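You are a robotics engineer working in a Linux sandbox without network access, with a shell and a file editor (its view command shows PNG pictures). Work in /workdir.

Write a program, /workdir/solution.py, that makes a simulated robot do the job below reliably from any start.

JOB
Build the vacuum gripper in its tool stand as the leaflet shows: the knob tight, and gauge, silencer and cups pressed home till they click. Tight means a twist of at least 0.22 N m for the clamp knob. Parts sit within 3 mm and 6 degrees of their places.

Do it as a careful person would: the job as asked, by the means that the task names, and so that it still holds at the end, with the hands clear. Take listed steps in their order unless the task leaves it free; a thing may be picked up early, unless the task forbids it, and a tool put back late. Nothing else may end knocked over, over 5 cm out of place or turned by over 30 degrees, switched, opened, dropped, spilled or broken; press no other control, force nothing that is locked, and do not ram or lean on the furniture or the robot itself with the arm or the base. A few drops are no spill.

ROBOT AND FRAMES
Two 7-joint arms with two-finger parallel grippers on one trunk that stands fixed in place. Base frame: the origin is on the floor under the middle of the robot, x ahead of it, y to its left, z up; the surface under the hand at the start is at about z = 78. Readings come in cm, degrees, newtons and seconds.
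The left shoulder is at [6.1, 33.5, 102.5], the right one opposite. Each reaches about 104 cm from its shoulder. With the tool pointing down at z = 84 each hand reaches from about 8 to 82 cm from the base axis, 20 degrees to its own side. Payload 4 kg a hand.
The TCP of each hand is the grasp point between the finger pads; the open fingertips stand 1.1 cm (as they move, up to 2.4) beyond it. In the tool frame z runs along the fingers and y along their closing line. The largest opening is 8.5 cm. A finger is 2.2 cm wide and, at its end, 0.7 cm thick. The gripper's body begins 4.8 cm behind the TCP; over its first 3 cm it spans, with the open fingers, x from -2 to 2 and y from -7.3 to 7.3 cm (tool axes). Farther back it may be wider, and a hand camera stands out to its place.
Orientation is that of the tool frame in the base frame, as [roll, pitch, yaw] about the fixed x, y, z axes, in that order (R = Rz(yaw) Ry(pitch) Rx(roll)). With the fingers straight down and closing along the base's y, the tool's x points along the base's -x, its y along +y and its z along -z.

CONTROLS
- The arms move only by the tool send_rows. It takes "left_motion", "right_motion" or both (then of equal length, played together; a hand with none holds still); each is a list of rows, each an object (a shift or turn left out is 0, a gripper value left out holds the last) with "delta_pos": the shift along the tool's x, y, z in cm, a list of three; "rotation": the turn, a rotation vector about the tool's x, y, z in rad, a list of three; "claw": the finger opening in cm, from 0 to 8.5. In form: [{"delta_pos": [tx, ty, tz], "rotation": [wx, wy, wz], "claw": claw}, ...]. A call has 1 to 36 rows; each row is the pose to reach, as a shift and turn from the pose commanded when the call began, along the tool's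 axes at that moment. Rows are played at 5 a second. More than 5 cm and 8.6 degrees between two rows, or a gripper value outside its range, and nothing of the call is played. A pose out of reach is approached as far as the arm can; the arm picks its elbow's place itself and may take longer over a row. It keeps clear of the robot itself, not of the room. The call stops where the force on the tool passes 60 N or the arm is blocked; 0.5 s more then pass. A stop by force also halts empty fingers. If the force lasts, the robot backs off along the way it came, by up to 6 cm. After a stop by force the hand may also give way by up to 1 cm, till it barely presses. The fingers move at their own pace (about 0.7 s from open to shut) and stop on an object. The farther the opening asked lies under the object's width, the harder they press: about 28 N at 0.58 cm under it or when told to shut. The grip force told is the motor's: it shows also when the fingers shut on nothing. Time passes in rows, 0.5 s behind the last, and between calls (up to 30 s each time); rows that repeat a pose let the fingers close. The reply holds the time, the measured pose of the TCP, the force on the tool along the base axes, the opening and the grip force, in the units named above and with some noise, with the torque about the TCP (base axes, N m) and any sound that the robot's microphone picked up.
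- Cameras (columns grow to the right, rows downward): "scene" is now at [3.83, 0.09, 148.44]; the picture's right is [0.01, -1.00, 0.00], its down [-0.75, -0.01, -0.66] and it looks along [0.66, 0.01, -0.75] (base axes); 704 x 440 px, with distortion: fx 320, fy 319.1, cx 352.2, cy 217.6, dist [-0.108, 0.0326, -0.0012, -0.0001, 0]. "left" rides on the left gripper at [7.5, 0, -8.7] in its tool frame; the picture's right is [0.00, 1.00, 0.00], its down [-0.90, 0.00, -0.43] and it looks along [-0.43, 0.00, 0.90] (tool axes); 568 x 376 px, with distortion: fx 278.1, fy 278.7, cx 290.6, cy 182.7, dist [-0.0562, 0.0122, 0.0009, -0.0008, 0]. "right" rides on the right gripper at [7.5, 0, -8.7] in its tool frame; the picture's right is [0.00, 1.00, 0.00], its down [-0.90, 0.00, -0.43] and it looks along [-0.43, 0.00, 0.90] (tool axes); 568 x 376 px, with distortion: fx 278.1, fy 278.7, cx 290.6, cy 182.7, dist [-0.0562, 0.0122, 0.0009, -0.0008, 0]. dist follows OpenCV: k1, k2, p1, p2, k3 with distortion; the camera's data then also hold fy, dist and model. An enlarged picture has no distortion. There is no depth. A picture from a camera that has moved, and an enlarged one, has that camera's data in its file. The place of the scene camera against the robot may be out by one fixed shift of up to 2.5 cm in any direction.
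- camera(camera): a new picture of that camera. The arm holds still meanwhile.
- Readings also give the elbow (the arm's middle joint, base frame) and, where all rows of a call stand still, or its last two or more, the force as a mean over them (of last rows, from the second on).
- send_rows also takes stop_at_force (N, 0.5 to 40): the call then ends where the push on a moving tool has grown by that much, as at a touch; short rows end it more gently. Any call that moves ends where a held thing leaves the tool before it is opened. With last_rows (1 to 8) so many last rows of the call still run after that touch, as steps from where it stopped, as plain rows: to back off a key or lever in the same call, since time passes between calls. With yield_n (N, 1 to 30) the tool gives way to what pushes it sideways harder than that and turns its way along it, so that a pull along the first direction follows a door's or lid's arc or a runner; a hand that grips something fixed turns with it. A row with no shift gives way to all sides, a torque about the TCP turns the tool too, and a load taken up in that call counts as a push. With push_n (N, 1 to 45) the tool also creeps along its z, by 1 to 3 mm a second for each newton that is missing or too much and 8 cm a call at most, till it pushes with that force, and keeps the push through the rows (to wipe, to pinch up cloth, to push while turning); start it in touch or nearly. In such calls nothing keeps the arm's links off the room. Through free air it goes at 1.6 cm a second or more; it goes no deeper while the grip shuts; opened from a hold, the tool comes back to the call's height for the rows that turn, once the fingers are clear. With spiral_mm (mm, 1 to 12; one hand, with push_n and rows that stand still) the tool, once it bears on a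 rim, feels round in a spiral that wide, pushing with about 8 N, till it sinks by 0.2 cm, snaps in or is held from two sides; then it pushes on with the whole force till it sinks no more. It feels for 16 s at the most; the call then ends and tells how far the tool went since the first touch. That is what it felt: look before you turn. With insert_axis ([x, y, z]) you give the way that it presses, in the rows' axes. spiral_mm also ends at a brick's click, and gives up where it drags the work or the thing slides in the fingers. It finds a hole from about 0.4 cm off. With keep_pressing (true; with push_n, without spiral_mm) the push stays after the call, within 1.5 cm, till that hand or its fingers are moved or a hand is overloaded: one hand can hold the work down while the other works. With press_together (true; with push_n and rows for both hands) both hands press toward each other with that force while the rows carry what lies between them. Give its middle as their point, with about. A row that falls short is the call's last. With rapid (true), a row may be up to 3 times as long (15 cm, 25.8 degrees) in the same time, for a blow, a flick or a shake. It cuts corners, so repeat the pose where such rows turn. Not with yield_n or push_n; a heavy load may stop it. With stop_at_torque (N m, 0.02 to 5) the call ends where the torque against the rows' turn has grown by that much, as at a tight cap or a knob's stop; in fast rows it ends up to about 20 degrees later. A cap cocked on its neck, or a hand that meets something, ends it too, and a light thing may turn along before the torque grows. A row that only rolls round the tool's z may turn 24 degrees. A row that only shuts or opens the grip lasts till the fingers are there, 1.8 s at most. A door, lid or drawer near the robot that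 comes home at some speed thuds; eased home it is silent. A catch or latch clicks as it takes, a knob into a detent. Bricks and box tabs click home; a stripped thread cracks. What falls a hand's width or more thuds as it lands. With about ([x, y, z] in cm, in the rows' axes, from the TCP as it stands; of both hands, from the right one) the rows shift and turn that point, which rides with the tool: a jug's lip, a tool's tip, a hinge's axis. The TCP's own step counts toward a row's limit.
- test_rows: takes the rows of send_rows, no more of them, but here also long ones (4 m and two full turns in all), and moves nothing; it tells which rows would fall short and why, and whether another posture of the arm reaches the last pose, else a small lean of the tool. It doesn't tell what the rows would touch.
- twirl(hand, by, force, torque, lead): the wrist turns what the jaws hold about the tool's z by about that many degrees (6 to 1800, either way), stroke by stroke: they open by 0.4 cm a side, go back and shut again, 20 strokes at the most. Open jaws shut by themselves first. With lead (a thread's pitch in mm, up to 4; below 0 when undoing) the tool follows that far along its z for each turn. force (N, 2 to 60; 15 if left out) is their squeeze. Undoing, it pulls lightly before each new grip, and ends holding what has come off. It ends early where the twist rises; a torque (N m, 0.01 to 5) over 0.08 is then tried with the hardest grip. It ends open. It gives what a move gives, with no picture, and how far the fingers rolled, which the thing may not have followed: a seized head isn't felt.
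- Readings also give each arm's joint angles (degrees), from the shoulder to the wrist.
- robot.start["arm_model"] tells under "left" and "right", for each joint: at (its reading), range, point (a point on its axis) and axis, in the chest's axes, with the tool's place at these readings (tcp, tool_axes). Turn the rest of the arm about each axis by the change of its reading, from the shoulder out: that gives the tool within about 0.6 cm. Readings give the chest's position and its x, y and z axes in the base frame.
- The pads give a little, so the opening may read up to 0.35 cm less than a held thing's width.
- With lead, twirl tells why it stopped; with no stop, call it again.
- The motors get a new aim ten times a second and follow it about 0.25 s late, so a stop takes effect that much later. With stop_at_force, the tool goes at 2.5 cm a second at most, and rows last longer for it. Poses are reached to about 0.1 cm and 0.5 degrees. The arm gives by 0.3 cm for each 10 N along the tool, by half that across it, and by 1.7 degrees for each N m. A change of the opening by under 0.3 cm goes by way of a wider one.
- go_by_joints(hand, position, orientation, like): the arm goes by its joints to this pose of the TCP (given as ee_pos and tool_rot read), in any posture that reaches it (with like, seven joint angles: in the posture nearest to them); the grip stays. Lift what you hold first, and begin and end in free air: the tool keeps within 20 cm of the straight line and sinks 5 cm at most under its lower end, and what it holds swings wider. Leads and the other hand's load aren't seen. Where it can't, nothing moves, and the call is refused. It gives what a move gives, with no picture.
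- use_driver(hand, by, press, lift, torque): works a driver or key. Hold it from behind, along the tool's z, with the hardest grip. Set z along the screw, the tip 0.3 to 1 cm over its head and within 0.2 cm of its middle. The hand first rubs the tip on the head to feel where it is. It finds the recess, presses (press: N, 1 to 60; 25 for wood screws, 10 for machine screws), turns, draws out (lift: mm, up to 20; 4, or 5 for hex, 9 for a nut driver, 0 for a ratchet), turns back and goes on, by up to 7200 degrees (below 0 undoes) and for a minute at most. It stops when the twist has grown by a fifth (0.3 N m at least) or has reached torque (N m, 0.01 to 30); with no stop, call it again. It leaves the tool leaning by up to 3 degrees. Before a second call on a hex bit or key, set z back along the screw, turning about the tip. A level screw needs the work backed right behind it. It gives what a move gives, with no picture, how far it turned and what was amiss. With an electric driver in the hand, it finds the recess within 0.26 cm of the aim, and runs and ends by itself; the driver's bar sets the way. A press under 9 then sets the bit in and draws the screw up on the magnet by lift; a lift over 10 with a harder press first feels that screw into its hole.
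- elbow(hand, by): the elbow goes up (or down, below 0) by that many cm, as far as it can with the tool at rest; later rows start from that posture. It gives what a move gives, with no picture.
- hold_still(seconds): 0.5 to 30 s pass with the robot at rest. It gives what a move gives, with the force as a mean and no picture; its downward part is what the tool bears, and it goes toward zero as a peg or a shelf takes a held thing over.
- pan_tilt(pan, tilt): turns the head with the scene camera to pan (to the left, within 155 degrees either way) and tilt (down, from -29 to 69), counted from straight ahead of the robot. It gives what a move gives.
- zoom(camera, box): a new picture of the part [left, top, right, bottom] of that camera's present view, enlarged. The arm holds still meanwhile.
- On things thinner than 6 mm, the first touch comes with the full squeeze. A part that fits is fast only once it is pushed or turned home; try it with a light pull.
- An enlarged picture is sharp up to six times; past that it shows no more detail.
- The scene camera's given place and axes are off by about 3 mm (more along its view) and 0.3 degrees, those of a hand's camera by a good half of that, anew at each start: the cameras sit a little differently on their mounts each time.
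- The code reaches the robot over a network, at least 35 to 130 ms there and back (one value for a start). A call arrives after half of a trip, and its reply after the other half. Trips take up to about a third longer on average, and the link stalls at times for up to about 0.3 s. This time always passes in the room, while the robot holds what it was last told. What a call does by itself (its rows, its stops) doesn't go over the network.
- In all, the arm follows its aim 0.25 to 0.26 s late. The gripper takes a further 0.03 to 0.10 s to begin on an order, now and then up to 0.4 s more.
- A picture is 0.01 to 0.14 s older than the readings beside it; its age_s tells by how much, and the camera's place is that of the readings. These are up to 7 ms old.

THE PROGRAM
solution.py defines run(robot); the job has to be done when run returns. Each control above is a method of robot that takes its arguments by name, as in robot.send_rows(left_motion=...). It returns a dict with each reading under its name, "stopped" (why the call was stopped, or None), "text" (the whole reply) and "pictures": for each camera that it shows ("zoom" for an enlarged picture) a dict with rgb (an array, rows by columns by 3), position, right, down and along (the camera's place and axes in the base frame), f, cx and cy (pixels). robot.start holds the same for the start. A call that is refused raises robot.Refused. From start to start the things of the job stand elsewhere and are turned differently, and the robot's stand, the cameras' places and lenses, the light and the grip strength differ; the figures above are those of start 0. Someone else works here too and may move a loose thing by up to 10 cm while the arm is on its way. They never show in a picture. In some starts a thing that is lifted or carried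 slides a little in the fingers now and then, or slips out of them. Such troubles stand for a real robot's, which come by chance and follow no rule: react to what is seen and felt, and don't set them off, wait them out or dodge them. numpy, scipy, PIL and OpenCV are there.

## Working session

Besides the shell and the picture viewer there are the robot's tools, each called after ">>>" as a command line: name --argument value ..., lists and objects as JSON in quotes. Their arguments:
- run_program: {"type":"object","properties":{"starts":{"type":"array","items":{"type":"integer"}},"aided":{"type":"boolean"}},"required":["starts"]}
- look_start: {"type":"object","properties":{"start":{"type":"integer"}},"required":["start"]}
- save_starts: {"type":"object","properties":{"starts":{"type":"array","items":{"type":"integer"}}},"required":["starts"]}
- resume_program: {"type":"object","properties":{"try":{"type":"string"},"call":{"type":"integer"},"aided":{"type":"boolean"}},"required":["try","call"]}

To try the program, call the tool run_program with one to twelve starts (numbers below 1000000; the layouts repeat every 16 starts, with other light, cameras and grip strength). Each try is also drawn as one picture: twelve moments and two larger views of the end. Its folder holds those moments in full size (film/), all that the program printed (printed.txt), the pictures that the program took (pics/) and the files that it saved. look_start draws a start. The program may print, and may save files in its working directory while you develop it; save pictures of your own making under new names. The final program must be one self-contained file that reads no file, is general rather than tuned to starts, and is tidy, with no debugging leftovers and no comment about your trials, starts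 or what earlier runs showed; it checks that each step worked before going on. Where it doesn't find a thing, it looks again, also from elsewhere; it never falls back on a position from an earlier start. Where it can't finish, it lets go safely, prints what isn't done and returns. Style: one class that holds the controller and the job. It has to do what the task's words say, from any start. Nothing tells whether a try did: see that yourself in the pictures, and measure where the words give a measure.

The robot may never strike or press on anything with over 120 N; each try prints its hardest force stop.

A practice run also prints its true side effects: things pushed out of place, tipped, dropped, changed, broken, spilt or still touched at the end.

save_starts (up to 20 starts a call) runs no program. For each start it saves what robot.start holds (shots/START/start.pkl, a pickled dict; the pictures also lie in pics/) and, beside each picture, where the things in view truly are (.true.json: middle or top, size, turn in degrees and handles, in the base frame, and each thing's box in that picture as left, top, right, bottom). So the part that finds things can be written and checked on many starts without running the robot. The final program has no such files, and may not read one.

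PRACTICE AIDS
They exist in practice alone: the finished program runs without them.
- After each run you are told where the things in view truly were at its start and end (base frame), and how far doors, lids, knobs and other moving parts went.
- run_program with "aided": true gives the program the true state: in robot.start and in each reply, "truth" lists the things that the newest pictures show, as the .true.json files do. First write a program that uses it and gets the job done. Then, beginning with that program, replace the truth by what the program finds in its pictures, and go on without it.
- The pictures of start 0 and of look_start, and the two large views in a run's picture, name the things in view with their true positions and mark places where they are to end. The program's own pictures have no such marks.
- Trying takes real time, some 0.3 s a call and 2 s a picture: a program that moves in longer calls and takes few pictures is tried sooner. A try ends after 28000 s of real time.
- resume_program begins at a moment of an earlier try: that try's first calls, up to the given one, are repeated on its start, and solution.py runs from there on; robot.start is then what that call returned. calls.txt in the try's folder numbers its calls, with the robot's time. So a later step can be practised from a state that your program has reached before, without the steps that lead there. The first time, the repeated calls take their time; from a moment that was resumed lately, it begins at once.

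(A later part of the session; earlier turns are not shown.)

```bash
cd /workdir/dev; sed -n 1,400p p6_class.py
```

```text
# ------------------------------------------------------------------------------------- the job

LEVEL_SLACK = (0.1, 0.1, 0.002, 0.01, 0.01, 1)  # how far a built part may be off its last measured pose
SURE = 1.0  # a sighting with a higher score is seldom false
# Where the table is looked over; for a further search also with what turn of the hand and least score.
MIDDLE = (54, 0, 0)
STATIONS = ((46, 30), (72, 30), (72, 0), (46, 0), (46, -30), (72, -30))
LOOKOUTS = ([(x, y, 50, 0.7) for x, y in STATIONS]
            + [(x, y, 110, 0.6) for y in (44, 15, -15, -44) for x in (34, 56, 76)])


class GripperBuilder:
    """Drives the two arms through the job. A step that does not work out raises RuntimeError."""

    def __init__(self, robot):
        self.robot = robot
        self.state = robot.start
        self.hands = []
        for name in SIDE:
            shoulder = np.add(self.state['chest position'], self.state['arm_model'][name]['point'][1])
            hand = Bag(name=name, shoulder=shoulder, mount=MOUNT, balance=None, parked=False, samples=1,
                       width=8.5, load=None)
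            hand.aim = self.tool(hand)
            self.hands.append(hand)
        self.floor = 78.0
        self.things = []
        self.built = {}
        self.seats = [Bag(part=part, host=host, offset=offset, thing=None)
                      for part in LEAFLET for host, offset in part.seats]
        self.clutter = self.rims = np.zeros((0, 3))
        self.overviews = {}
        self.lookouts = list(LOOKOUTS)
        self.mirages = []
        self.failed_poses = []
        self.trail = [np.array(STATIONS[0])]
        self.heard = ''

    # ---- readings and moves

    def ask(self, control, **arguments):
        try:
            reply = getattr(self.robot, control)(**arguments)
        except self.robot.Refused as refusal:
            raise RuntimeError(f'{control} was refused: {refusal}') from None
        self.heard += str(reply.get('heard', ''))
        if 'left_ee_pos' in reply:
            self.state = reply
        return reply

    def reading(self, hand, name):
        return np.array(self.state[f'{hand.name}_{name}'], float)

    def tool(self, hand):
        turn = Rotation.from_euler('xyz', self.reading(hand, 'tool_rot'), degrees=True)
        return pose(self.reading(hand, 'ee_pos'), turn.as_rotvec(degrees=True))

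    def resync(self, hand):
        """Estimates the commanded pose from the measured one and from how far the arm gives."""
        tool = self.tool(hand)
        force = self.reading(hand, 'contact_force') @ tool[:3, :3]
        give = -force * [0.015, 0.015, 0.038] if np.linalg.norm(force) > 3 else np.zeros(3)
        hand.aim, hand.samples = tool @ pose(give), 0

    def play(self, hand, poses, width=None, **options):
        """Sends the poses as rows. Gives the reason if the call was stopped."""
        poses, stopped = list(poses), None
        while poses and not stopped:
            rows = rows_of(hand.aim, poses[:36])
            count = next((i for i, r in enumerate(rows) if np.linalg.norm(r['rotation']) > 2.9), len(rows))
            if width is not None:
                hand.width = rows[0]['claw'] = float(np.clip(width, 0, 8.5))
            stopped = self.ask('send_rows', **{f'{hand.name}_motion': rows[:count]}, **options)['stopped']
            hand.aim, poses = poses[count - 1], poses[count:]
            error = inverse(hand.aim) @ self.tool(hand)
            astray = np.linalg.norm(error[:3, 3]) > 0.5 or np.linalg.norm(turn_of(error)) > 1.5
            if stopped or astray or 'push_n' in options:
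                self.resync(hand)
            elif np.linalg.norm(self.reading(hand, 'contact_force')) < 3:
                hand.samples = min(hand.samples + 1, 6)
                hand.aim = hand.aim @ pose(error[:3, 3] / hand.samples, turn_of(error) / hand.samples)
            if hand.load and not hand.width and self.reading(hand, 'width') < hand.load.hold.width / 2:
                thing, hand.load = hand.load.thing, None
                self.forget(thing)
                self.trail.append(self.tool(hand)[:2, 3])
                raise RuntimeError(f'the {thing.part.name} slipped out of the fingers')
        return stopped

    def move(self, hand, goal, step=4.5, width=None, **options):
        return self.play(hand, between(hand.aim, goal, step) + [goal], width, **options)

    def set_fingers(self, hand, width):
        self.play(hand, [hand.aim], width)

    def can_follow(self, hand, poses):
        """Asks the robot whether the arm can pass through these poses."""
        picks = np.unique(np.linspace(0, len(poses) - 1, min(len(poses), 30)).round().astype(int))
        reply = self.ask('test_rows', **{f'{hand.name}_motion': rows_of(hand.aim, [poses[i] for i in picks])})
        return 'fall short' not in reply['text']

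    def go_by_joints(self, hand, goal):
        """Brings the arm through free air to the goal, in its plain posture with the elbow up."""
        arm = posture(hand, goal)
        azimuth = np.degrees(np.arctan2(-arm.normal[0], arm.normal[1]))
        self.ask('go_by_joints', hand=hand.name, position=goal[:3, 3].tolist(),
                 orientation=Rotation.from_matrix(goal[:3, :3]).as_euler('xyz', degrees=True).tolist(),
                 like=[float(a) for a in (-SIDE[hand.name] * azimuth, 20, 0, 80, 0, arm.bend, arm.roll)])
        self.resync(hand)

    # ---- travel

    def obstacles(self, left_out=None):
        """Points on everything that stands on the table."""
        skins = [carry(t.pose, t.model.skin) for t in self.things if t is not left_out]
        return np.vstack([self.clutter, self.rims] + skins)

    def room(self, hand, tool, width, points, limit):
        """How far the hand and its load are from the points and from things of usual height, up to the limit."""
        bodies = [(hand_model(round(width, 1)), tool)]
        if hand.load:
            bodies.append((hand.load.thing.model, tool @ hand.load.grip))
        return min(min(gap(model, place, points, limit), carry(place, model.corners)[:, 2].min() - self.floor - 3.6)
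                   for model, place in bodies)

    def route(self, hand, goal, height, pull):
        """Up to the height, back by pull, across with the turn that keeps the last joint in its range,
        and down to the goal. Gives the rising, the level and the sinking poses."""
        tops = [shifted(p, (0, 0, height - p[2, 3])) for p in (hand.aim, goal)]
        a, d = [within_reach(hand, p) for p in tops]
        b, c = [within_reach(hand, shifted(p, (-np.clip(p[0, 3] - 45, 0, pull), 0, 0))) for p in tops]
        rolls = np.r_[self.reading(hand, 'joint angles')[6], posture(hand, [b] + between(b, c) + [goal]).roll]
        laps = SIDE[hand.name] * round(np.unwrap(rolls, period=360)[-1] / 360)
        across = [within_reach(hand, p) for p in between(b, c, 4.2, laps)]
        level = [p for u, v in zip([b] + across, across) for p in between(u, v, 4.9)]
        return between(hand.aim, a, 3), between(a, b) + level + between(c, d), between(d, goal, 3)

    def travel(self, hand, goal, width=None):
        """Goes to the goal, with the other hand out of the way."""
        for other in self.hands:
            if other is not hand:
                self.park(other)
        hand.parked = False
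        self.follow(hand, goal, width)

    def follow(self, hand, goal, width):
        """Goes to the goal by the lowest way that leaves room all round."""
        if abs((self.reading(hand, 'elbow') - hand.shoulder) @ posture(hand, hand.aim).normal) > 7:
            self.ask('elbow', hand=hand.name, by=25)
        points, ways, wanted = self.obstacles(hand.load and hand.load.thing), [], 1.4
        opening = max(float(self.reading(hand, 'width')), width or 0)
        for rise, pull in ((0, 0), (2, 0), (4, 0), (7, 0), (4, 14), (8, 14), (12, 0), (12, 20), (18, 25)):
            up, level, down = self.route(hand, goal, max(hand.aim[2, 3], goal[2, 3]) + rise, pull)
            probes = [p for a, b in zip(up[-1:] + level, level) for p in between(a, b, 2.3)]
            room = min(self.room(hand, p, opening, points, wanted) for p in probes)
            ways.append((room - 0.03 * len(ways), up + level + down + [goal]))
            if room >= wanted:
                break
        poses = max(ways, key=lambda way: way[0])[1]
        if not self.can_follow(hand, poses):
            self.failed_poses.append(goal)
            raise RuntimeError(f'the {hand.name} arm cannot reach {goal[:3, 3].round()}')
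        if self.play(hand, poses, width) or np.linalg.norm(self.tool(hand)[:3, 3] - goal[:3, 3]) > 0.6:
            self.failed_poses.append(goal)
            raise RuntimeError(f'the {hand.name} hand did not arrive at {goal[:3, 3].round()}')

    def park(self, hand):
        """Takes the hand to its own side, out of the other one's way."""
        if not hand.parked:
            side = SIDE[hand.name]
            yaw = side * np.clip(205 - self.reading(hand, 'joint angles')[6], 70, 340)
            self.follow(hand, hand_pose((38, 47 * side, self.floor + 23), yaw), None)
            hand.parked = True

    # ---- looking

    def look(self, hand, at=None, radius=None):
        """An enlarged picture by the hand's camera: of a ball around a point, or of all above the fingers."""
        camera = self.robot.start['pictures'][hand.name]
        size, tool = np.array(camera['rgb'].shape[1::-1]), self.tool(hand)
        middle, half = size * [0.5, 0.4], size * 0.4
        if at is not None:
            local = carry(inverse(tool @ hand.mount), at)
            half = size / 2 * np.clip(2 * camera['f'] * radius / local[2] / size[1], 1 / 6, 1)
            middle = np.clip([camera['cx'], camera['cy']] + camera['f'] * local[:2] / local[2], half, size - half)
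        reply = self.ask('zoom', camera=hand.name, box=np.r_[middle - half, middle + half].tolist())
        view = view_of(reply['pictures']['zoom'])
        if hand.balance is None and at is None:
            table = np.median(view.image[:view.size[1] // 2].reshape(-1, 3), 0)
            hand.balance = np.float32(TABLE_COLOUR * table[1] / table)
        tool[:3, :3] = view.pose[:3, :3] @ MOUNT[:3, :3].T
        view.tool, view.pose, view.balance = tool, tool @ hand.mount, hand.balance
        view.blockers = [(hand_model(round(float(self.reading(hand, 'width')), 1), False), tool)]
        return view

    def blockers(self, thing):
        """The other things near enough to hide some of this one."""
        return [(t.model, t.pose) for t in self.things if t is not thing
                and np.linalg.norm(t.pose[:3, 3] - thing.pose[:3, 3]) < t.model.radius + thing.model.radius + 5]

    def scan(self, hand, x, y, turn=0):
        """Three pictures of the table around a point, from high up, and the relief that they show."""
        side, x, y = SIDE[hand.name], np.clip(x, 44, 78), np.clip(y, -44, 44)
        azimuth = np.degrees(np.arctan2(y - hand.shoulder[1], x - hand.shoulder[0]))
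        station, views = pose((x, y, self.floor), (0, 0, side * (ramp(side * azimuth + 20) + turn))), []
        for at in ((-16, 5 * side, 33), (-16, -5 * side, 33), (-11, 0, 33)):
            goal = within_reach(hand, station @ hand_pose(at, 0, (0, -12, 0)))
            self.move(hand, goal) if views else self.travel(hand, goal, 8.5)
            views.insert(0, self.look(hand))
            views[0].free = free_pixels(views[0])
        points = relief(views[0], views[1:], self.floor)
        self.overviews[round(x / 10), round(y / 10)] = Bag(**{**vars(views[0]), 'slopes': None, 'tints': None})
        station = Bag(at=np.array([x, y]), views=views, points=points[points[:, 2] > self.floor + 0.7])
        stale = in_core(station, self.clutter) & (self.clutter[:, 2] < self.floor + 7)
        self.clutter = np.vstack([self.clutter[~stale], station.points])
        return station

    def digest(self, station, parts, least=0.7, rise=0):
        """Brings the map up to date with a scan, seeking these parts at about so high above the table."""
        def overlap(a, b):
            inner = carry(a.pose, a.model.middle + 0.7 * (a.model.skin - a.model.middle))
            return np.mean(distance(b.model, carry(inverse(b.pose), inner)) < 0) > 0.15

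        known = [t for t in self.things if t.seat or t.fast or not in_core(station, t.pose[:3, 3])
                 or agreement(t.model, t.pose, station.views, self.blockers(t), 0.1) > 0.45]
        chart = chart_of(station, self.floor, rise)
        fresh = [thing for part in parts for thing in sightings(chart, part, least)]
        for thing in fresh:
            thing.score -= self.doubt(thing)
        self.things = []
        for thing in sorted(known + fresh, key=lambda t: -t.score - 9 * t.fast):
            if any(thing is t for t in fresh):
                alike = [(t.model, t.pose) for t in self.things if t.part.colour == thing.part.colour and t.part.seats]
                if thing.score < least or colour_share(thing.model, thing.pose, station.views,
                                                       thing.model.coats, alike, 5) < 0.2:
                    continue
            if thing.seat or not any(overlap(thing, t) or overlap(t, thing) for t in self.things):
                self.things.append(thing)
                self.unclutter(thing)
        self.rims = rims_among(self.clutter, self.floor)

    def dismiss(self, thing):
        """Takes a sighting that was not borne out off the map, and doubts its like from then on."""
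        self.mirages.append((thing.part, carry(thing.pose, thing.model.middle)))
        self.forget(thing)

    def doubt(self, thing):
        """Grows with each close look that has shown no such part at this place."""
        middle = carry(thing.pose, thing.model.middle)
        return 0.25 * sum(part is thing.part and np.linalg.norm(at - middle) < 2 for part, at in self.mirages)

    def unclutter(self, thing):
        near = np.linalg.norm(self.clutter - carry(thing.pose, thing.model.middle), axis=1) < thing.model.radius + 1
        near[near] = distance(thing.model, carry(inverse(thing.pose), self.clutter[near])) < 0.4
        self.clutter = self.clutter[~near]

    def forget(self, thing):
        self.things = [t for t in self.things if t is not thing]

    def nearer_hand(self, at):
        """The free hand for a job at this point; one that is already out is preferred."""
        free = [hand for hand in self.hands if not hand.load]
        return min(free, key=lambda hand: np.linalg.norm(hand.shoulder[:2] - at[:2]) + 8 * hand.parked)

    def survey(self):
        """Finds the stand, gauges the cameras on it, and maps the parts."""
        for hand in self.hands:
            self.go_by_joints(hand, hand_pose((38, 47 * SIDE[hand.name], self.floor + 26), 70 * SIDE[hand.name]))
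            hand.parked = True
        x, y, turn = MIDDLE
        for lookout in LOOKOUTS:
            self.digest(self.scan(self.hands[y < 0], x, y, turn), [STAND], 0.8)
            x, y, turn, _ = lookout
            if self.things:
                stand = self.things[0]
                if self.calibrate(stand):
                    break
                self.dismiss(stand)
                x, y = stand.pose[:2, 3]
        else:
            raise RuntimeError('the tool stand was not found')
        stand.seat, stand.score = True, np.inf
        self.things, self.built, self.overviews, self.clutter = [stand], {'stand': stand}, {}, np.zeros((0, 3))
        for x, y in STATIONS:
            self.digest(self.scan(self.hands[y < 0], x, y), LEAFLET)

    def calibrate(self, stand):
        """Measures the stand and each camera's mount by views from all round, and the stand's height by touch.
        Tells whether all the views show the stand as it should be."""
        hands = sorted(self.hands, key=lambda h: np.linalg.norm(h.shoulder - stand.pose[:3, 3]))
        for hand in hands:
            views = self.views_round(hand, stand)
            for rise in (1.0, 0.002) if hand is hands[0] else (0.002,):
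                place, mount = fit_mount(stand.model, upright(stand.pose, self.floor), views, rise)
                match, reversed_match = [agreement(stand.model, place @ spin(a), views) for a in STAND.facings]
                if match < max(0.72, reversed_match):
                    return False
                stand.pose, hand.mount = place, mount
                if rise == 1.0:
                    self.feel_floor(hand, stand)
        return True

    def views_round(self, hand, stand):
        top, points, views = carry(stand.pose, (0, 0, 1.6)), self.obstacles(), []
        azimuth = np.degrees(np.arctan2(*(top - hand.shoulder)[1::-1]))
        for turn, pitch, away in ((30, -15, 28), (70, 0, 19), (160, 0, 19), (250, 0, 19), (250, 15, 30)):
            tool = hand_pose((0, 0, 0), azimuth + SIDE[hand.name] * turn) @ pose(turn=(0, pitch, 0))
            goals = [within_reach(hand, shifted(tool, top - carry(tool @ MOUNT, (0, 0, away + more))), top)
                     for more in (0, 4, 8, 12)]
            self.travel(hand, max(goals, key=lambda goal: self.room(hand, goal, 8.5, points, 2.5)))
            views.append(self.look(hand, top, 8.5))
        return views

    def feel_floor(self, hand, stand):
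        spot = min(carry(stand.pose, [(-5.5, 0.5, 1.6), (5.5, 0.5, 1.6)]), key=lambda p: np.linalg.norm(p - hand.shoulder))
        tool = within_reach(hand, hand_pose(spot + 10 * UP, hand_terms(hand.aim)[3]), spot)
        self.travel(hand, tool, 0)
        tips = corners((-1.12, 1.12), (-0.7, 0.7), (fingertip(0),))
        drop = carry(tool, tips)[:, 2].min() - spot[2]
        if self.move(hand, shifted(tool, -(drop + 0.8) * UP), 0.4, stop_at_force=4):
            self.move(hand, shifted(hand.aim, -0.15 * UP))
            felt = carry(self.tool(hand), tips)[:, 2].min() - 1.6
        else:
            felt = np.inf
        self.floor = felt if abs(felt - stand.pose[2, 3]) < 0.5 else stand.pose[2, 3]
        self.move(hand, tool)

    def search(self, part):
        """Goes on looking the table over, from other sides and farther out, till such a part is found."""
        while not self.loose(part):
            if not self.lookouts:
                raise RuntimeError(f'no {part.name} was found')
            x, y, turn, least = self.lookouts.pop(0)
            self.seek(part, self.scan(self.hands[y < 0], x, y, turn), least)

    def seek(self, part, station, least=0.7):
        """Takes in a scan. A part that is still missing is also sought on top of the stand and the work."""
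        at_work = np.abs(station.at - self.built['stand'].pose[:2, 3]).max() < 20
        if at_work:
            self.follow_stand(station)
        self.digest(station, self.wanted(), least)
        for rise in (1.4, 4.4, 5.8):
            if at_work and self.missing(part):
                self.digest(station, [part], least + 0.25, rise)

    def follow_stand(self, station):
        """If the scan shows that the stand has been moved, moves it on the map with all that is built on it."""
        stand, work = self.built['stand'], [thing for thing in self.things if thing.seat]
        before = agreement(stand.model, stand.pose, station.views, self.blockers(stand), 0.05)
        for seen in sightings(chart_of(station, self.floor), STAND, 0.7) if before < 0.6 else ():
            change = upright(seen.pose, self.floor) @ inverse(stand.pose)
            blockers = [(thing.model, change @ thing.pose) for thing in work if thing is not stand]
            place, match = fit(stand.model, change @ stand.pose, station.views, LEVEL_SLACK, blockers)
            if match > max(before + 0.15, 0.6):
                change = upright(place, self.floor) @ inverse(stand.pose)
                for thing in work:
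                    thing.pose = change @ thing.pose
                print('The tool stand has been moved.')
                break
        for thing in work:
            self.unclutter(thing)

    def measure(self, hand, thing):
        """Measures the thing, and the seats that it is close to, in two close views. Tells whether it is there."""
        at, radius = carry(thing.pose, thing.model.middle), max(thing.model.radius + 1.2, 3.8)
        views, points = [self.look(hand, at, radius)], self.obstacles()
        sides = [within_reach(hand, hand.aim @ pose((0, side, -1)), at) for side in (-5, 5)]
        self.move(hand, max(sides, key=lambda tool: self.room(hand, tool, hand.width, points, 2.5)))
        views.append(self.look(hand, at, radius))
        blockers = self.blockers(thing)
        place, match = locate(thing.part, thing.pose, views, blockers)
        if match < 0.55 or colour_share(thing.model, place, views, thing.model.coats, blockers) < 0.12:
            return False
        thing.pose, thing.score = place, max(thing.score, 1.3)
        self.unclutter(thing)
        for seat in self.open_seats(thing.part):
            if np.linalg.norm(self.seat_pose(seat)[:2, 3] - place[:2, 3]) < 1:
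                self.measure_host(seat, views)
        return True

    def measure_host(self, seat, views):
        """Measures the part that bears the seat. Tells whether it, or else the stand, is seen where it was."""
        host, stand = self.built[seat.host], self.built['stand']
        place, match = fit(host.model, host.pose, views, LEVEL_SLACK, self.blockers(host), 0.25)
        if match > 0.5:
            host.pose = upright(place, host.pose[2, 3])
        return match > 0.5 or agreement(stand.model, stand.pose, views, self.blockers(stand), 0.12) > 0.5

    def measure_grip(self, hand, view):
        """Measures how the held part sits in the fingers. It can only have slid along the pads."""
        load = hand.load
        model, held = load.thing.model, view.tool @ load.grip
        pitch = 3 if model.radius > 4 else 0.02
        place, match = fit(model, held, [view], (0.05, 0.03, 0.03, 0.2, pitch, 3), (), 0.2, view.tool)
        if match < 0.85:
            slid = [fit(model, held, [view], (0.3, 0.03, 0.8, 0.2, tip, 3), (), 0.7, view.tool) for tip in (pitch, 15)]
            if max(match, slid[0][1], slid[1][1]) < 0.6:
                starts = [view.tool @ pose((x, 0, z), (0, tip, 0)) @ load.grip
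                          for x in np.arange(-1.2, 1.3, 0.3) for z in np.arange(-0.3, 1.6, 0.3) for tip in range(-30, 31, 5)]
                starts.sort(key=lambda start: -agreement(model, start, [view], (), 0.1))
                slid += [fit(model, start, [view], (0.3, 0.03, 0.3, 0.2, 5, 3), (), 0.3, view.tool) for start in starts[:4]]
            place, match = max([(place, match)] + [(p, m - 0.08 * min(i + 1, 3)) for i, (p, m) in enumerate(slid)],
```

```bash
cd /workdir/dev; sed -n 400,800p p6_class.py
```

```text
            place, match = max([(place, match)] + [(p, m - 0.08 * min(i + 1, 3)) for i, (p, m) in enumerate(slid)],
                               key=lambda f: f[1])
        if match < 0.3:
            raise RuntimeError(f'the {load.thing.part.name} does not sit in the fingers as it should')
        load.thing.pose, load.grip = place, inverse(view.tool) @ place

    # ---- planning

    def open_seats(self, part):
        return [seat for seat in self.seats if seat.part is part and not seat.thing and seat.host in self.built]

    def seat_pose(self, seat):
        return self.built[seat.host].pose @ seat.offset

    def wanted(self):
        return [part for part in LEAFLET if any(seat.part is part and not seat.thing for seat in self.seats)]

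    def loose(self, part):
        """The surest sightings of such parts, no more than are needed."""
        return [thing for thing in self.things if thing.part is part and not thing.seat][:len(self.open_seats(part))]

    def missing(self, part):
        return sum(thing.score > SURE for thing in self.loose(part)) < len(self.open_seats(part))

    def seat_goals(self, thing):
        """The poses at which the thing may go in, or the one at which it has begun to. The gauge is to
        face as in the leaflet if it can."""
        part, goals = thing.part, []
        for seat in self.open_seats(part):
            for turn in part.turns:
                place = self.seat_pose(seat) @ spin(turn)
                error = inverse(place) @ thing.pose
                begun = np.hypot(*error[:2, 3]) < 0.4 and error[2, 3] < part.entry and np.linalg.norm(turn_of(error)) < 9
                goals.append(Bag(seat=seat, turn=spin(turn), pose=place, rise=part.entry + 1.5, begun=begun,
                                 cost=9 * (part.kind == 'gauge' and turn != 0)))
        return [goal for goal in goals if goal.begun] or goals

    def table_goals(self, thing):
        """The poses at which the thing may be set down on bare table, to be taken anew."""
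        model, points = thing.model, self.obstacles(thing)
        rests = [(0, 0, 0)] if tilt_of(thing.pose) < 112 else [(0, 0, 0), (0, 90, 0)]
        spots = []
        for x in (33, 37, 42, 48):
            for y in range(-24, 25, 4):
                foot = np.vstack([circle(r, self.floor, (x, y)) for r in np.arange(0, min(model.radius, 3) + 0.8, 0.3)])
                free = np.linalg.norm(points[:, :2] - (x, y), axis=1).min() - model.radius
                spots.append((ramp(4 - free) * 3 + 20 * self.roughness(foot) + 0.1 * abs(y), x, y))
        return [Bag(seat=None, pose=pose((x, y, self.floor), (0, 0, turn)) @ resting(model, rest), rise=3, begun=False,
                    cost=14 + cost + rest[1] / 6)
                for cost, x, y in sorted(spots)[:4] for rest in rests for turn in range(0, 360, 20)]

    def roughness(self, points):
        """From 0, where the scans show plain table at these points, to 1."""
        shares = [1.0]
        for view in self.overviews.values():
            if in_sight(view, points, []).all():
                colours = sample(view.image, project(view, points)[None])[0] * view.balance
                odd = np.abs(np.log((colours + 5) / (np.median(colours[:, 1]) * TABLE_COLOUR + 5))).max(1) > 0.22
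                shares.append(min(10 * odd.mean(), 1))
        return min(shares)

    def crowding(self, tools, width, place, thing, points):
        """The cost of how near the open hand comes to things, at the tool poses, with the thing at this place."""
        model, base = hand_model(round(width + PLAY, 1)), carry(place, thing.model.corners)[:, 2].min()
        points = points[points[:, 2] > base + 0.1]
        low, tall = points[points[:, 2] < self.floor + 12], points[points[:, 2] >= self.floor + 12]
        room = min(min(gap(model, tool, low, 1.2), gap(model, tool, tall, 2.7) - 1.5) for tool in tools)
        room = min(room, gap(model, tools[0], carry(place, thing.model.skin), 1) * 3,
                   3 * (carry(tools[0], model.corners)[:, 2].min() - base + 0.4))
        return 5 * ramp(1.2 - room) ** 2 + 40 * ramp(0.3 - room) + 10 * (room < 0.1)

    def distrust(self, tools):
        """The cost of tool poses that are like one which has failed before."""
        cost = np.zeros(tools.shape[:-2])
        for failed in self.failed_poses:
            change = inverse(failed) @ tools
            cost += 12 * ((np.linalg.norm(change[..., :2, 3], axis=-1) < 3) & (change[..., 0, 0] > 0.93))
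        return cost

    def best_plan(self, hand, takes, goals, bound=np.inf):
        """The cheapest pair of a grasp of one thing and a goal for this hand, if it costs less than the bound."""
        thing = takes[0].thing
        costs = np.array([take.cost for take in takes])
        if not hand.load:
            tools = np.array([take.tool for take in takes])
            turn = np.abs(posture(hand, tools).roll - self.reading(hand, 'joint angles')[6])
            costs = costs + strain(hand, tools, 1.5) + self.distrust(tools) + 3 * hand.parked + 0.005 * turn
        takes, costs = [take for take, cost in zip(takes, costs) if cost < bound], costs[costs < bound]
        if not takes:
            return None
        puts = np.array([goal.pose for goal in goals]) @ inverse(np.array([take.grip for take in takes]))[:, None]
        costs = costs[:, None] + strain(hand, puts, goals[0].rise) + self.distrust(puts) + [g.cost for g in goals]
        if goals[0].seat:
            costs[[not take.hold.final or (thing.part.kind == 'knob' and take.grip[2, 2] > -0.998)
                   for take in takes]] = np.inf
        points, at_take, at_put, best = self.obstacles(thing), {}, {}, None
        for i, j in zip(*np.unravel_index(np.argsort(costs, axis=None), costs.shape)):
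            if costs[i, j] >= bound - 0.3:
                break
            take, goal, put, key = takes[i], goals[j], puts[i, j], puts[i, j].round(1).tobytes()
            if i not in at_take:
                at_take[i] = 0 if hand.load else self.crowding(
                    [take.tool, take.tool @ pose((0, 0, -4))], take.hold.width, thing.pose, thing, points)
            if costs[i, j] + at_take[i] < bound:
                if key not in at_put:
                    at_put[key] = self.crowding([put, put @ pose((0, 0, -4))], take.hold.width, goal.pose, thing, points)
                if costs[i, j] + at_take[i] + at_put[key] < bound:
                    bound = costs[i, j] + at_take[i] + at_put[key]
                    best = Bag(hand=hand, take=take, goal=goal, cost=bound)
        return best

    def plan(self, things, hands):
        """The best way to bring one of the things to a seat, or else to a place where it is easier to take."""
        best = Bag(cost=120, hand=None)
        offers = [(thing, [hands[0].load] if hands[0].load else grasps(thing)) for thing in things]
        for direct in (True, False):
            for thing, takes in offers:
                if direct or best.cost > 20:
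                    goals = self.seat_goals(thing) if direct else self.table_goals(thing)
                    for goal in goals:
                        goal.cost += 40 * ramp(1.2 - thing.score) + (0 if direct else 6 + 15 * thing.moves)
                    for hand in hands:
                        best = self.best_plan(hand, takes, goals, best.cost) or best
        if not best.hand:
            raise RuntimeError(f'no way was found to move the {things[0].part.name}')
        return best

    # ---- handling

    def hover(self, hand, take):
        self.travel(hand, within_reach(hand, take.tool @ pose((0, 0, -7)), take.tool[:3, 3]), take.hold.width + PLAY)

    def pick(self, hand, take):
        """Closes the fingers on the thing."""
        name, width = take.thing.part.name, take.hold.width
        self.hover(hand, take)
        above = hand.aim
        blocked = self.move(hand, take.tool, 0.6, stop_at_force=5)
        blocked = blocked and np.linalg.norm(self.tool(hand)[:3, 3] - take.tool[:3, 3]) > 0.3
        if not blocked:
            miss = inverse(self.tool(hand)) @ take.tool
            self.set_fingers(hand, 0)
            if -0.45 < self.reading(hand, 'width') - width < 0.25:
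                take.grip = pose(miss[:3, 3] * [1, 0, 1], turn_of(miss) * [0, 1, 0]) @ take.grip
                hand.load, take.thing.fast = take, False
                return
            self.set_fingers(hand, width + PLAY)
        self.failed_poses.append(take.tool)
        self.move(hand, above, 2)
        raise RuntimeError(f'the hand was stopped above the {name}' if blocked else f'the {name} was not gripped')

    def release(self, hand):
        """Opens the fingers and draws them back."""
        load, hand.load = hand.load, None
        load.thing.pose = self.tool(hand) @ load.grip
        self.set_fingers(hand, max(load.hold.width + PLAY, float(self.reading(hand, 'width'))))
        back = [within_reach(hand, hand.aim @ pose((0, 0, -d)), load.thing.pose[:3, 3]) for d in (3, 7)]
        self.play(hand, between(hand.aim, back[0], 1) + between(*back, 2) + back[1:])

    def bring(self, hand, goal):
        """Carries the load over its goal and measures both again. Gives the goal, which is chosen anew if
        the load has slid in the fingers or the stand has been moved."""
        load = hand.load
        self.move(hand, shifted(hand.aim, 1.5 * UP), 0.5, stop_at_force=12)
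        for _ in range(3):
            self.trail.append(goal.pose[:2, 3])
            self.travel(hand, shifted(goal.pose @ inverse(load.grip), goal.rise * UP))
            before, middle = load.grip, carry(self.tool(hand) @ load.grip, load.thing.model.middle)
            view = self.look(hand, middle - goal.rise / 2 * UP, max(load.thing.model.radius + 1, 5))
            self.measure_grip(hand, view)
            slide = before @ inverse(load.grip)
            if goal.seat and not self.measure_host(goal.seat, [view]):
                at = self.built['stand'].pose[:2, 3]
                self.follow_stand(self.scan(self.nearer_hand(at), *at))
            elif np.linalg.norm(slide[:3, 3]) < 0.6 and np.linalg.norm(turn_of(slide)) < 4:
                goal.pose = self.seat_pose(goal.seat) @ goal.turn if goal.seat else goal.pose
                return goal
            goal = self.plan([load.thing], [hand]).goal
        raise RuntimeError(f'the {load.thing.part.name} could not be lined up with its place')

    def set_down(self, hand, goal):
        thing = hand.load.thing
        self.move(hand, shifted(goal.pose @ inverse(hand.load.grip), -1.0 * UP), 0.3, stop_at_force=4)
        self.release(hand)
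        thing.moves += 1

    def insert(self, hand, goal):
        """Lets the load down into its seat, feeling for the way if it meets a rim. Tells whether it is home."""
        def home():
            if part.clicks:
                return 'snap' in self.heard and height() < 0.4
            return height() < 0.3 + THREAD_TRAVEL * (part.kind == 'knob')

        def height():
            return self.tool(hand)[2, 3] - seated[2, 3]

        part, seated = hand.load.thing.part, goal.pose @ inverse(hand.load.grip)
        down = (-UP @ seated[:3, :3]).tolist()
        if height() > part.entry + 0.6:
            self.move(hand, shifted(seated, (part.entry + 0.4) * UP), 1.0, stop_at_force=8)
        self.heard = ''
        stopped = self.move(hand, shifted(seated, -0.6 * UP), 0.3, stop_at_force=8)
        if not stopped and height() < -0.45 and np.linalg.norm(self.reading(hand, 'contact_force')) < 2.5:
            return False
        for feel in ({}, {'spiral_mm': 3}):
            if not home():
                self.play(hand, [hand.aim] * 4, push_n=9, insert_axis=down, **feel)
            if not home():
                self.move(hand, shifted(self.tool(hand), -(height() + 0.6) * UP), 0.3, stop_at_force=8)
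        return home()

    def tighten(self, hand, seat):
        """Turns the knob down its stud till the twist rises."""
        load = hand.load
        hand.load = None
        try:
            for _ in range(6):
                reply = self.ask('twirl', hand=hand.name, by=800, force=15, torque=TIGHT, lead=10 * THREAD_PITCH)
                self.resync(hand)
                if 'torque' in (reply['stopped'] or ''):
                    return True
                tool = hand_pose(self.seat_pose(seat)[:3, 3], hand_terms(hand.aim)[3])
                self.move(hand, shifted(tool, load.grip[2, 3] * UP), 0.5, stop_at_force=8)
            return False
        finally:
            hand.load = load
            load.grip = inverse(self.tool(hand)) @ self.seat_pose(seat)

    def claim(self, thing):
        """Counts the thing as built in if it sits in an open seat, and is fast there if it has to be."""
        part = thing.part
        for seat in self.open_seats(part) if thing.fast or not (part.clicks or part.kind == 'knob') else ():
            place = self.seat_pose(seat)
            error = inverse(place) @ thing.pose
            turn = 0 if part.turns is ANY_TURN else min((wrap(heading(error) - t) for t in part.turns), key=abs)
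            low = abs(error[2, 3]) < (0.5 if thing.fast else 0.25)
            if low and np.hypot(*error[:2, 3]) < 0.3 and tilt_of(error) < 5 and abs(turn) < 5:
                thing.pose = place @ pose((*error[:2, 3], 0), (0, 0, turn))
                thing.seat, thing.score, seat.thing, self.built[part.kind] = seat, np.inf, thing, thing
                self.lookouts = list(LOOKOUTS)
                print(f'The {part.name} is in its place.')
                return True
        return False

    def approach(self, part):
        """Goes over the handiest of the sighted parts and measures it. A sighting that cannot be borne out
        is dropped, and doubted from then on."""
        self.search(part)
        things, absent = self.loose(part), False
        try:
            plan = self.plan(things, self.hands)
            things = [plan.take.thing]
            self.hover(plan.hand, plan.take)
            absent = not self.measure(plan.hand, things[0])
            if absent:
                raise RuntimeError(f'the {part.name} is not where it was seen')
            return things[0]
        finally:
            self.trail = [thing.pose[:2, 3] for thing in things]
            for thing in things:
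                if absent or thing.score <= SURE:
                    self.dismiss(thing)

    def install(self, part):
        """Brings one part of this kind to a seat, or a step nearer to that."""
        self.let_go()
        thing = self.approach(part)
        if self.claim(thing):
            return
        plan = self.plan([thing], self.hands)
        hand, goal = plan.hand, plan.goal
        self.pick(hand, plan.take)
        for again in range(3):
            if again or not goal.begun:
                goal = self.bring(hand, goal)
            if not goal.seat:
                self.set_down(hand, goal)
                return
            if self.insert(hand, goal):
                break
        else:
            raise RuntimeError(f'the {part.name} does not go in')
        thing.fast = part.kind != 'knob' or self.tighten(hand, goal.seat)
        self.release(hand)
        thing.pose = goal.pose
        if not (self.measure(hand, thing) and self.claim(thing)):
            raise RuntimeError(f'the {part.name} is not seen in its place')

    def let_go(self):
        """Sets down on bare table whatever a hand still holds."""
        for hand in self.hands:
            if hand.load:
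                plan = self.best_plan(hand, [hand.load], self.table_goals(hand.load.thing))
                if plan:
                    self.travel(hand, shifted(plan.goal.pose @ inverse(hand.load.grip), 4 * UP))
                    self.trail.append(plan.goal.pose[:2, 3])
                self.move(hand, shifted(hand.aim, (self.floor - hand.aim[2, 3]) * UP), 0.4, stop_at_force=4)
                self.release(hand)

    def recover(self, part):
        """Frees the hands and looks again at the places where the last step has been. A part that is not
        seen there may have fallen into the seat under it."""
        self.let_go()
        seen, last = [], self.trail[-1]
        for at in self.trail[::-1] + [np.mean(self.trail, 0)]:
            if not seen or (self.missing(part) and np.linalg.norm(np.array(seen) - at, axis=1).min() > 8):
                self.seek(part, self.scan(self.nearer_hand(at), *at))
                seen.append(at)
        for seat in self.open_seats(part):
            guess = thing_of(part, self.seat_pose(seat), SURE)
            if self.missing(part) and np.linalg.norm(guess.pose[:2, 3] - last) < 4 and self.doubt(guess) < 0.3:
                self.things.insert(0, guess)

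    def attempt(self, step, *arguments):
        """Runs the step and tells whether it worked out."""
        try:
            step(*arguments)
        except RuntimeError as error:
            print(f'Trouble: {error}.')
            return False
        return True

    def build(self):
        self.survey()
        for part in LEAFLET:
            for _ in range(2 * len(part.seats) + 10):
                if self.open_seats(part) and not self.attempt(self.install, part):
                    self.attempt(self.recover, part)
            if self.open_seats(part):
                raise RuntimeError(f'the {part.name} could not be put in')

    def run(self):
        self.attempt(self.build)
        self.attempt(self.let_go)
        for hand in self.hands:
            self.attempt(self.park, hand)
        missing = [seat.part.name for seat in self.seats if not seat.thing]
        print(f'Not done: {", ".join(missing)}.' if missing else 'The vacuum gripper is built.')


def run(robot):
    GripperBuilder(robot).run()
```

```bash
cd /workdir/dev; cat p0_head.py p1_shapes.py p2_parts.py p2b_table.py
```

```text
"""Builds the vacuum gripper in its tool stand, step by step as the leaflet shows.

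Lengths are in cm, angles in degrees, and poses are 4 x 4 matrices. Every part has a small solid
model. The models serve to find the parts in the hand cameras' pictures, to measure them to a
fraction of a millimetre, and to keep the hands clear of them.
"""
from functools import lru_cache
from types import SimpleNamespace as Bag

import cv2
import numpy as np
from scipy.spatial import ConvexHull, cKDTree
from scipy.spatial.transform import Rotation

# --------------------------------------------------------------------------------------- poses

UP = np.array([0.0, 0.0, 1.0])


def pose(shift=(0, 0, 0), turn=(0, 0, 0)):
    """The pose with this shift and this rotation vector."""
    out = np.eye(4)
    out[:3, :3] = cv2.Rodrigues(np.radians(np.asarray(turn, float)))[0]
    out[:3, 3] = shift
    return out


def inverse(a):
    return np.linalg.inv(a)


def carry(a, points):
    return np.asarray(points, float) @ a[:3, :3].T + a[:3, 3]


def shifted(a, shift):
    out = a.copy()
    out[..., :3, 3] += shift
    return out


def turn_of(a):
    return Rotation.from_matrix(a[:3, :3]).as_rotvec(degrees=True)


def unit(v):
    return v / np.maximum(np.linalg.norm(v, axis=-1, keepdims=True), 1e-9)


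def angle(u, v):
    return float(np.degrees(np.arccos(np.clip(unit(u) @ unit(v), -1, 1))))


def wrap(degrees):
    return (degrees + 180) % 360 - 180


def swing(u, v):
    """The shortest turn that brings direction u to direction v."""
    axis = np.cross(u, v)
    return pose(turn=unit(axis if np.linalg.norm(axis) > 1e-9 else np.array([1.0, 0, 0])) * angle(u, v))


def heading(a):
    return float(np.degrees(np.arctan2(a[1, 0], a[0, 0])))


def spin(degrees):
    return pose(turn=(0, 0, degrees))


def tilt_of(a):
    return angle(a[:3, 2], UP)


def upright(a, z):
    """The pose stood straight at height z."""
    return pose((*a[:2, 3], z), (0, 0, heading(swing(a[:3, 2], UP) @ a)))


def ramp(x):
    return np.maximum(x, 0)


# -------------------------------------------------------------------------------------- shapes


def circle(radius, z, at=(0, 0), count=24):
    a = (np.arange(count) + 0.5) * 2 * np.pi / count
    return np.c_[at[0] + radius * np.cos(a), at[1] + radius * np.sin(a), np.full(count, z)]


def ring(radius, z, at=(0, 0), faces=((0, 0), (0, 0))):
    """A round edge. Each row holds a point, its tangent, the length that it stands for and, for an edge
    that shows only as an outline, the normals of its two faces (given here as outward and upward part)."""
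    count = int(np.clip(radius * 40, 16, 72))
    points = circle(radius, z, at, count)
    outward = unit(points - [at[0], at[1], z])
    normals = [out * outward + up * UP for out, up in faces]
    return Bag(edges=np.c_[points, np.cross(UP, outward), np.full(count, 2 * np.pi * radius / count), *normals])


def line(a, b):
    a, b = np.array(a, float), np.array(b, float)
    length = np.linalg.norm(b - a)
    count = int(np.clip(length * 5, 3, 36))
    points = a + np.outer((np.arange(count) + 0.5) / count, b - a)
    return np.c_[points, np.tile((b - a) / length, (count, 1)), np.full(count, length / count), np.zeros((count, 6))]


def frame(xs, ys, z):
    """The four edges of a level rectangle."""
    c = [(xs[0], ys[0], z), (xs[1], ys[0], z), (xs[1], ys[1], z), (xs[0], ys[1], z)]
    return Bag(edges=np.vstack([line(c[i - 1], c[i]) for i in range(4)]))


def corners(xs, ys, zs):
    return np.array([(x, y, z) for x in xs for y in ys for z in zs], float)


def brick(colour, xs, ys, zs):
    uprights = [line((x, y, zs[0]), (x, y, zs[1])) for x in xs for y in ys]
    edges = np.vstack([frame(xs, ys, z).edges for z in zs] + uprights)
    return Bag(colour=colour, corners=corners(xs, ys, zs), edges=edges)


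def turned(colour, profile, at=(0, 0), rims=()):
    """A convex body of revolution from (radius, z) pairs; rims lists the pairs that are sharp edges."""
    flanks = [(*at, *a, *b) for a, b in zip(profile, profile[1:])]
    faces = [(0, -1)] + [(z1 - z0, r0 - r1) for _, _, r0, z0, r1, z1 in flanks] + [(0, 1)]
    rings = [ring(r, z, at) if i in rims else ring(r, z, at, faces[i:i + 2]) for i, (r, z) in enumerate(profile)]
    return Bag(colour=colour, corners=np.vstack([circle(r, z, at) for r, z in profile]), flanks=flanks,
               edges=np.vstack([r.edges for r in rings]))


def nut(colour, radius, zs):
    """A six-sided body. Its edges are faint, so they count for less than their length."""
    rims = [circle(radius, z, count=6) for z in zs]
    edges = [line(rim[i - 1], rim[i]) for rim in rims for i in range(6)] + [line(a, b) for a, b in zip(*rims)]
    return Bag(colour=colour, corners=np.vstack(rims), edges=np.vstack(edges) * np.r_[np.ones(6), 0.35, np.ones(6)])


def plain(colour, points):
    """A convex body that hides and blocks, but whose edges are not looked for."""
    return Bag(colour=colour, corners=np.asarray(points, float))


def mark(colour, points):
    """Paint that tells which way round a part is."""
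    return Bag(colour=colour, spots=points)


def planes_of(points):
    equations = ConvexHull(points).equations
    return equations[np.unique(equations.round(4), axis=0, return_index=True)[1]]


def skin_of(points, spacing):
    """Evenly strewn points on the hull of a convex body."""
    triangles = points[ConvexHull(points).simplices]
    sides = triangles[:, 1:] - triangles[:, :1]
    areas = np.cumsum(np.linalg.norm(np.cross(sides[:, 0], sides[:, 1]), axis=1) / 2)
    count = max(int(areas[-1] / spacing ** 2), 8)
    which = np.searchsorted(areas, (np.arange(count) + 0.5) * areas[-1] / count)
    uv = np.outer(np.arange(1, count + 1), [0.7548777, 0.5698403]) % 1
    uv = np.where(uv.sum(1, keepdims=True) > 1, 1 - uv, uv)
    return triangles[which, 0] + np.einsum('nk,nkd->nd', uv, sides[which])


def shape(*pieces):
    """Joins bodies, edges and marks into one model."""
    bodies = [p for p in pieces if hasattr(p, 'corners')]
    hulls = [planes_of(b.corners) for b in bodies]
    coats = [(b.colour, skin_of(b.corners, 0.4)) for b in bodies]
    every = np.vstack([b.corners for b in bodies])
    middle = (every.min(0) + every.max(0)) / 2
    return Bag(planes=np.vstack(hulls), first=np.cumsum([0] + [len(h) for h in hulls[:-1]]),
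               edges=np.vstack([getattr(p, 'edges', np.zeros((0, 13))) for p in pieces]),
               flanks=np.array([f for p in pieces for f in getattr(p, 'flanks', [])]).reshape(-1, 6),
               coats=[(colour, points) for colour, points in coats if colour],
               marks=[(p.colour, p.spots) for p in pieces if hasattr(p, 'spots')],
               skin=np.vstack([points for _, points in coats] + [every[ConvexHull(every).vertices]]),
               corners=every, middle=middle, radius=np.linalg.norm(every - middle, axis=1).max())


def distance(model, points):
    """About how far the points (in the model's frame) are from it; below 0 inside."""
    heights = points @ model.planes[:, :3].T + model.planes[:, 3]
    return np.maximum.reduceat(heights, model.first, axis=1).min(1)


def hidden(model, eye, points, margin=-0.015):
    """Which points the model, grown by the margin, hides from the eye (all in the model's frame)."""
    normals = model.planes[:, :3].astype(np.float32)
    room = (margin - model.planes[:, 3] - normals @ eye).astype(np.float32)
    rate = (points - eye).astype(np.float32) @ normals.T
    share = room / np.where(np.abs(rate) < 1e-7, 1e-7, rate)
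    enter = np.maximum.reduceat(np.where(rate < 0, share, 0), model.first, axis=1)
    leave = np.minimum.reduceat(np.where(rate >= 0, share, 1), model.first, axis=1)
    return (np.maximum(enter, 0) < np.minimum(leave, 1)).any(1)


def edges_from(model, eye):
    """The model's edges and outlines that can be seen from the eye."""
    rays = model.edges[:, :3] - eye
    found = [model.edges[(rays * model.edges[:, 7:10]).sum(1) * (rays * model.edges[:, 10:]).sum(1) <= 0]]
    for x, y, r0, z0, r1, z1 in model.flanks:
        out, up = z1 - z0, r0 - r1
        cosine = (out * r0 - up * (eye[2] - z0)) / (out * np.hypot(eye[0] - x, eye[1] - y) + 1e-9)
        if abs(cosine) < 1:
            for a in np.arctan2(eye[1] - y, eye[0] - x) + np.arccos(cosine) * np.array([-1, 1]):
                found.append(line(*[(x + r * np.cos(a), y + r * np.sin(a), z) for r, z in ((r0, z0), (r1, z1))]))
    edges = np.vstack(found)
    return edges[~hidden(model, eye, edges[:, :3])]


# --------------------------------------------------------------------------------------- parts

MOUNT = pose((7.5, 0, -8.7), (0, -25.5, 0)) @ spin(90)


def pin(at, radius, tip, foot, neck, top):
    return turned('steel', [(radius, foot), (radius, neck), (tip, top)], at, rims=[0, 2])


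def stem():
    return turned('steel', [(0.3, 0), (0.475, 0.24), (0.475, 1.0)])


def nipples():
    return [pin((x, 0), 0.42, 0.22, 1.4, 3.8, 4.2) for x in (-7.2, 7.2)]


MODELS = {
    'stand': shape(
        brick('dark', (-8.5, 8.5), (-5.5, 5.5), (0, 1.6)),
        frame((-7.5, 7.5), (-5.0, -4.2), 1.6), frame((-2.43, 2.43), (-1.82, 1.82), 1.6),
        mark('white', line((-7, -4.6, 1.6), (7, -4.6, 1.6))[:, :3])),
    'flange': shape(
        plain('', corners((-2.0, 2.0), (-1.4, 1.4), (0, 0.8))),
        turned('steel', [(2.8, 0.8), (2.8, 1.4)], rims=[0, 1]), pin((0, 0), 0.4, 0.3, 1.4, 6.6, 6.8),
        *[pin((x, 0), 0.25, 0.12, 1.4, 2.0, 2.3) for x in (-1.9, 1.9)]),
    'block': shape(
        brick('blue', (-7.2, 7.2), (-1.7, 1.7), (0, 2.4)), ring(0.455, 2.4),
        *[ring(0.3, 2.4, (x, 0)) for x in (-1.9, 1.9)],
        *[ring(r, 2.4, (x, 0)) for x in (-5.6, 5.6) for r in (0.58, 1.36)],
        *[pin((x, x), 0.22, 0.09, 2.4, 2.82, 3.08) for x in (-1.28, 1.28)],
        mark('white', circle(0.97, 2.4, (-5.6, 0))), mark('brass', circle(0.97, 2.4, (5.6, 0)))),
    'black': shape(
        brick('dark', (-8.5, -1.15), (-1.1, 1.1), (0, 1.4)), brick('dark', (1.15, 8.5), (-1.1, 1.1), (0, 1.4)),
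        brick('dark', (-1.15, 1.15), (-1.1, 1.1), (0, 0.7)), ring(0.46, 0.7),
        *[ring(0.28, 1.4, (x, 0)) for x in (-1.81, 1.81)], *nipples()),
    'orange': shape(
        brick('orange', (-8.5, -1.15), (-1.1, 1.1), (0, 1.4)), brick('orange', (1.15, 8.5), (-1.1, 1.1), (0, 1.4)),
        brick('orange', (-1.15, 1.15), (-1.1, 1.1), (0.7, 1.4)), ring(0.46, 1.4), *nipples()),
    'knob': shape(
        turned('red', [(0.9, 0), (0.9, 0.5)]),
        turned('red', [(1.69, 0.5), (1.69, 1.84), (1.64, 1.9)], rims=[2]), ring(0.435, 1.9)),
    'gauge': shape(
        stem(), plain('brass', np.vstack([circle(0.72, 1.0), circle(0.72, 2.6)])),
        turned('white', [(1.595, 2.6), (1.595, 3.95)], rims=[1]), ring(0.17, 3.99),
        mark('red', line((0.2, -0.2, 3.97), (0.7, -0.7, 3.97))[:, :3])),
    'silencer': shape(
        stem(), nut('brass', 0.87, (1.0, 1.55)),
        turned('brass', [(0.86, 1.55), (0.86, 3.86), (0.76, 4.1), (0.52, 4.2)])),
    'sleeve': shape(
        turned('brass', [(0.84, 0), (0.895, 0.06), (0.895, 1.74), (0.84, 1.8)], rims=[0, 3]),
        ring(0.475, 1.8), ring(0.475, 0)),
    'cup': shape(
        turned('green', [(0.88, 0), (0.88, 0.8)]),
        turned('green', [(0.88, 0.8), (1.35, 1.1), (1.35, 1.26), (1.0, 1.5)], rims=[1]),
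        turned('green', [(1.0, 1.5), (1.45, 1.8), (1.45, 1.95), (1.1, 2.2)], rims=[1]),
        turned('green', [(1.1, 2.2), (1.647, 2.7)], rims=[1])),
}


def fingertip(width):
    """How far the fingertips stand beyond the TCP at this opening."""
    return np.sqrt(5.715 ** 2 - (width / 2 - 0.55) ** 2) - 3.28


@lru_cache(maxsize=None)
def hand_model(width, with_camera=True):
    """The fingers, gripper body, wrist and camera in the tool frame."""
    inner, tip = width / 2, fingertip(width)
    pad = corners((-1.12, 1.12), (inner, inner + 0.75), (tip - 3.8, tip))
    back = np.vstack([corners((-0.75, 0.75), (inner + 0.7, inner + 1.3), (tip - 0.55,)),
                      corners((-0.75, 0.75), (inner + 0.7, inner + 1.6), (tip - 3.8,))])
    links = np.vstack([corners((-1.4, 1.4), (inner + 0.1, inner + 1.6), (tip - 3.9,)),
                       corners((-1.4, 1.4), (inner + 3.2,), (tip - 4.6,)),
                       corners((-1.95, 1.95), (0.5, 5.8 + 0.18 * width), (-6.5, -10.0))])
    bodies = [p * [1, side, 1] for p in (pad, back, links) for side in (-1, 1)]
    bodies.append(corners((-2.0, 2.0), (-3.0, 3.0), (-10.0, -4.8)))
    if with_camera:
        bodies += [np.vstack([circle(3.9, -10.5, count=12), circle(4.8, -14, count=12), circle(4.8, -33, count=12)]),
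                   carry(MOUNT, corners((-2.2, 2.2), (-2.2, 2.2), (-3.2, 0.2))),
                   corners((2.0, 7.4), (-4.8, 4.8), (-17.5, -12.0))]
    return shape(*[plain('', b) for b in bodies])


ANY_TURN = tuple(range(0, 360, 15))


def hold(at, width, depth, spins=ANY_TURN, cost=0, final=True):
    """A way to grip a part: the point between the pads, the width there, how far the fingertips go past
    the point, and the directions of the closing line. With a hold that is not final it is only moved."""
    return Bag(at=at, width=width, depth=depth, spins=spins, cost=cost, final=final)


def bar_holds(places):
    flat = [hold((x, 0, 0.9), 2.2, 0.7, (0, 180), 0.8 * abs(x)) for x in places]
    return flat + [hold((x, 0, 3.0), 0.84, 1.0, (90, 270), 8, final=False) for x in (-7.2, 7.2)]


def part_of(kind, name, colour, holds=(), seats=(), entry=0.0, turns=ANY_TURN, facings=(), tips=(), clicks=False):
    """seats: host and pose on it; entry: how far above its seat the part first meets the host; turns: the
    turns at which it fits; facings: the turns to tell apart; tips: how it can lie other than upright."""
    return Bag(kind=kind, name=name, colour=colour, model=MODELS[kind], holds=holds, seats=seats, entry=entry,
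               turns=turns, facings=facings, rests=((0, 0, 0), *tips), clicks=clicks)


def on_nipples(z):
    return [(arm, pose((x, 0, z))) for arm in ('black', 'orange') for x in (-7.2, 7.2)]


STAND = part_of('stand', 'tool stand', 'dark', facings=(0, 180))
LEAFLET = (
    part_of('flange', 'tool flange', 'steel', [hold((0, 0, 3.8), 0.8, 1.0)], [('stand', pose((0, 0, 0.8)))],
            0.8, (0, 180), range(0, 180, 4), [(0, 115, 0)]),
    part_of('block', 'ejector block', 'blue', [hold((x, 0, 1.5), 3.4, 1.0, (0, 180), 1.5 * abs(x)) for x in (0, -3, 3)],
            [('flange', pose((0, 0, 1.4)))], 5.4, (0,), (0, 180)),
    part_of('black', 'black cross arm', 'dark', bar_holds((-1.3, 1.3, -2.8, 2.8, -4.3, 4.3)),
            [('block', pose((0, 0, 2.4), (0, 0, 45)))], 3.0, (0, 180)),
    part_of('orange', 'orange cross arm', 'orange', bar_holds((-2.8, 2.8, -4.3, 4.3)),
            [('black', spin(90))], 3.0, (0, 180)),
    part_of('knob', 'clamp knob', 'red', [hold((0, 0, 1.2), 3.4, 0.6), hold((0, 0, 1.5), 3.4, 0.3, cost=6)],
            [('flange', pose((0, 0, 5.2)))], 1.6, tips=[(0, 90, 0), (0, 180, 0)]),
    part_of('gauge', 'vacuum gauge', 'white', [hold((0, 0, 3.3), 3.2, 0.7)], [('block', pose((-5.6, 0, 1.4)))],
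            1.0, facings=range(0, 360, 5), tips=[(0, 65, 0), (0, 180, 0)], clicks=True),
    part_of('silencer', 'silencer', 'brass', [hold((0, 0, 2.9), 1.72, 1.0)], [('block', pose((5.6, 0, 1.4)))],
            1.0, facings=range(0, 60, 5), tips=[(0, 90, 0)], clicks=True),
    part_of('sleeve', 'spacer sleeve', 'brass', [hold((0, 0, 1.0), 1.8, 0.6), hold((0, 0, 1.4), 1.8, 0.2, cost=6)],
            on_nipples(1.4), 2.8, tips=[(0, 90, 0)]),
    part_of('cup', 'suction cup', 'green', [hold((0, 0, 2.4), 3.3, 1.3)], on_nipples(3.2),
            1.0, tips=[(0, 76, 0), (0, 180, 0)], clicks=True),
)
THREAD_PITCH, THREAD_TRAVEL, TIGHT = 0.125, 0.8, 0.34
```

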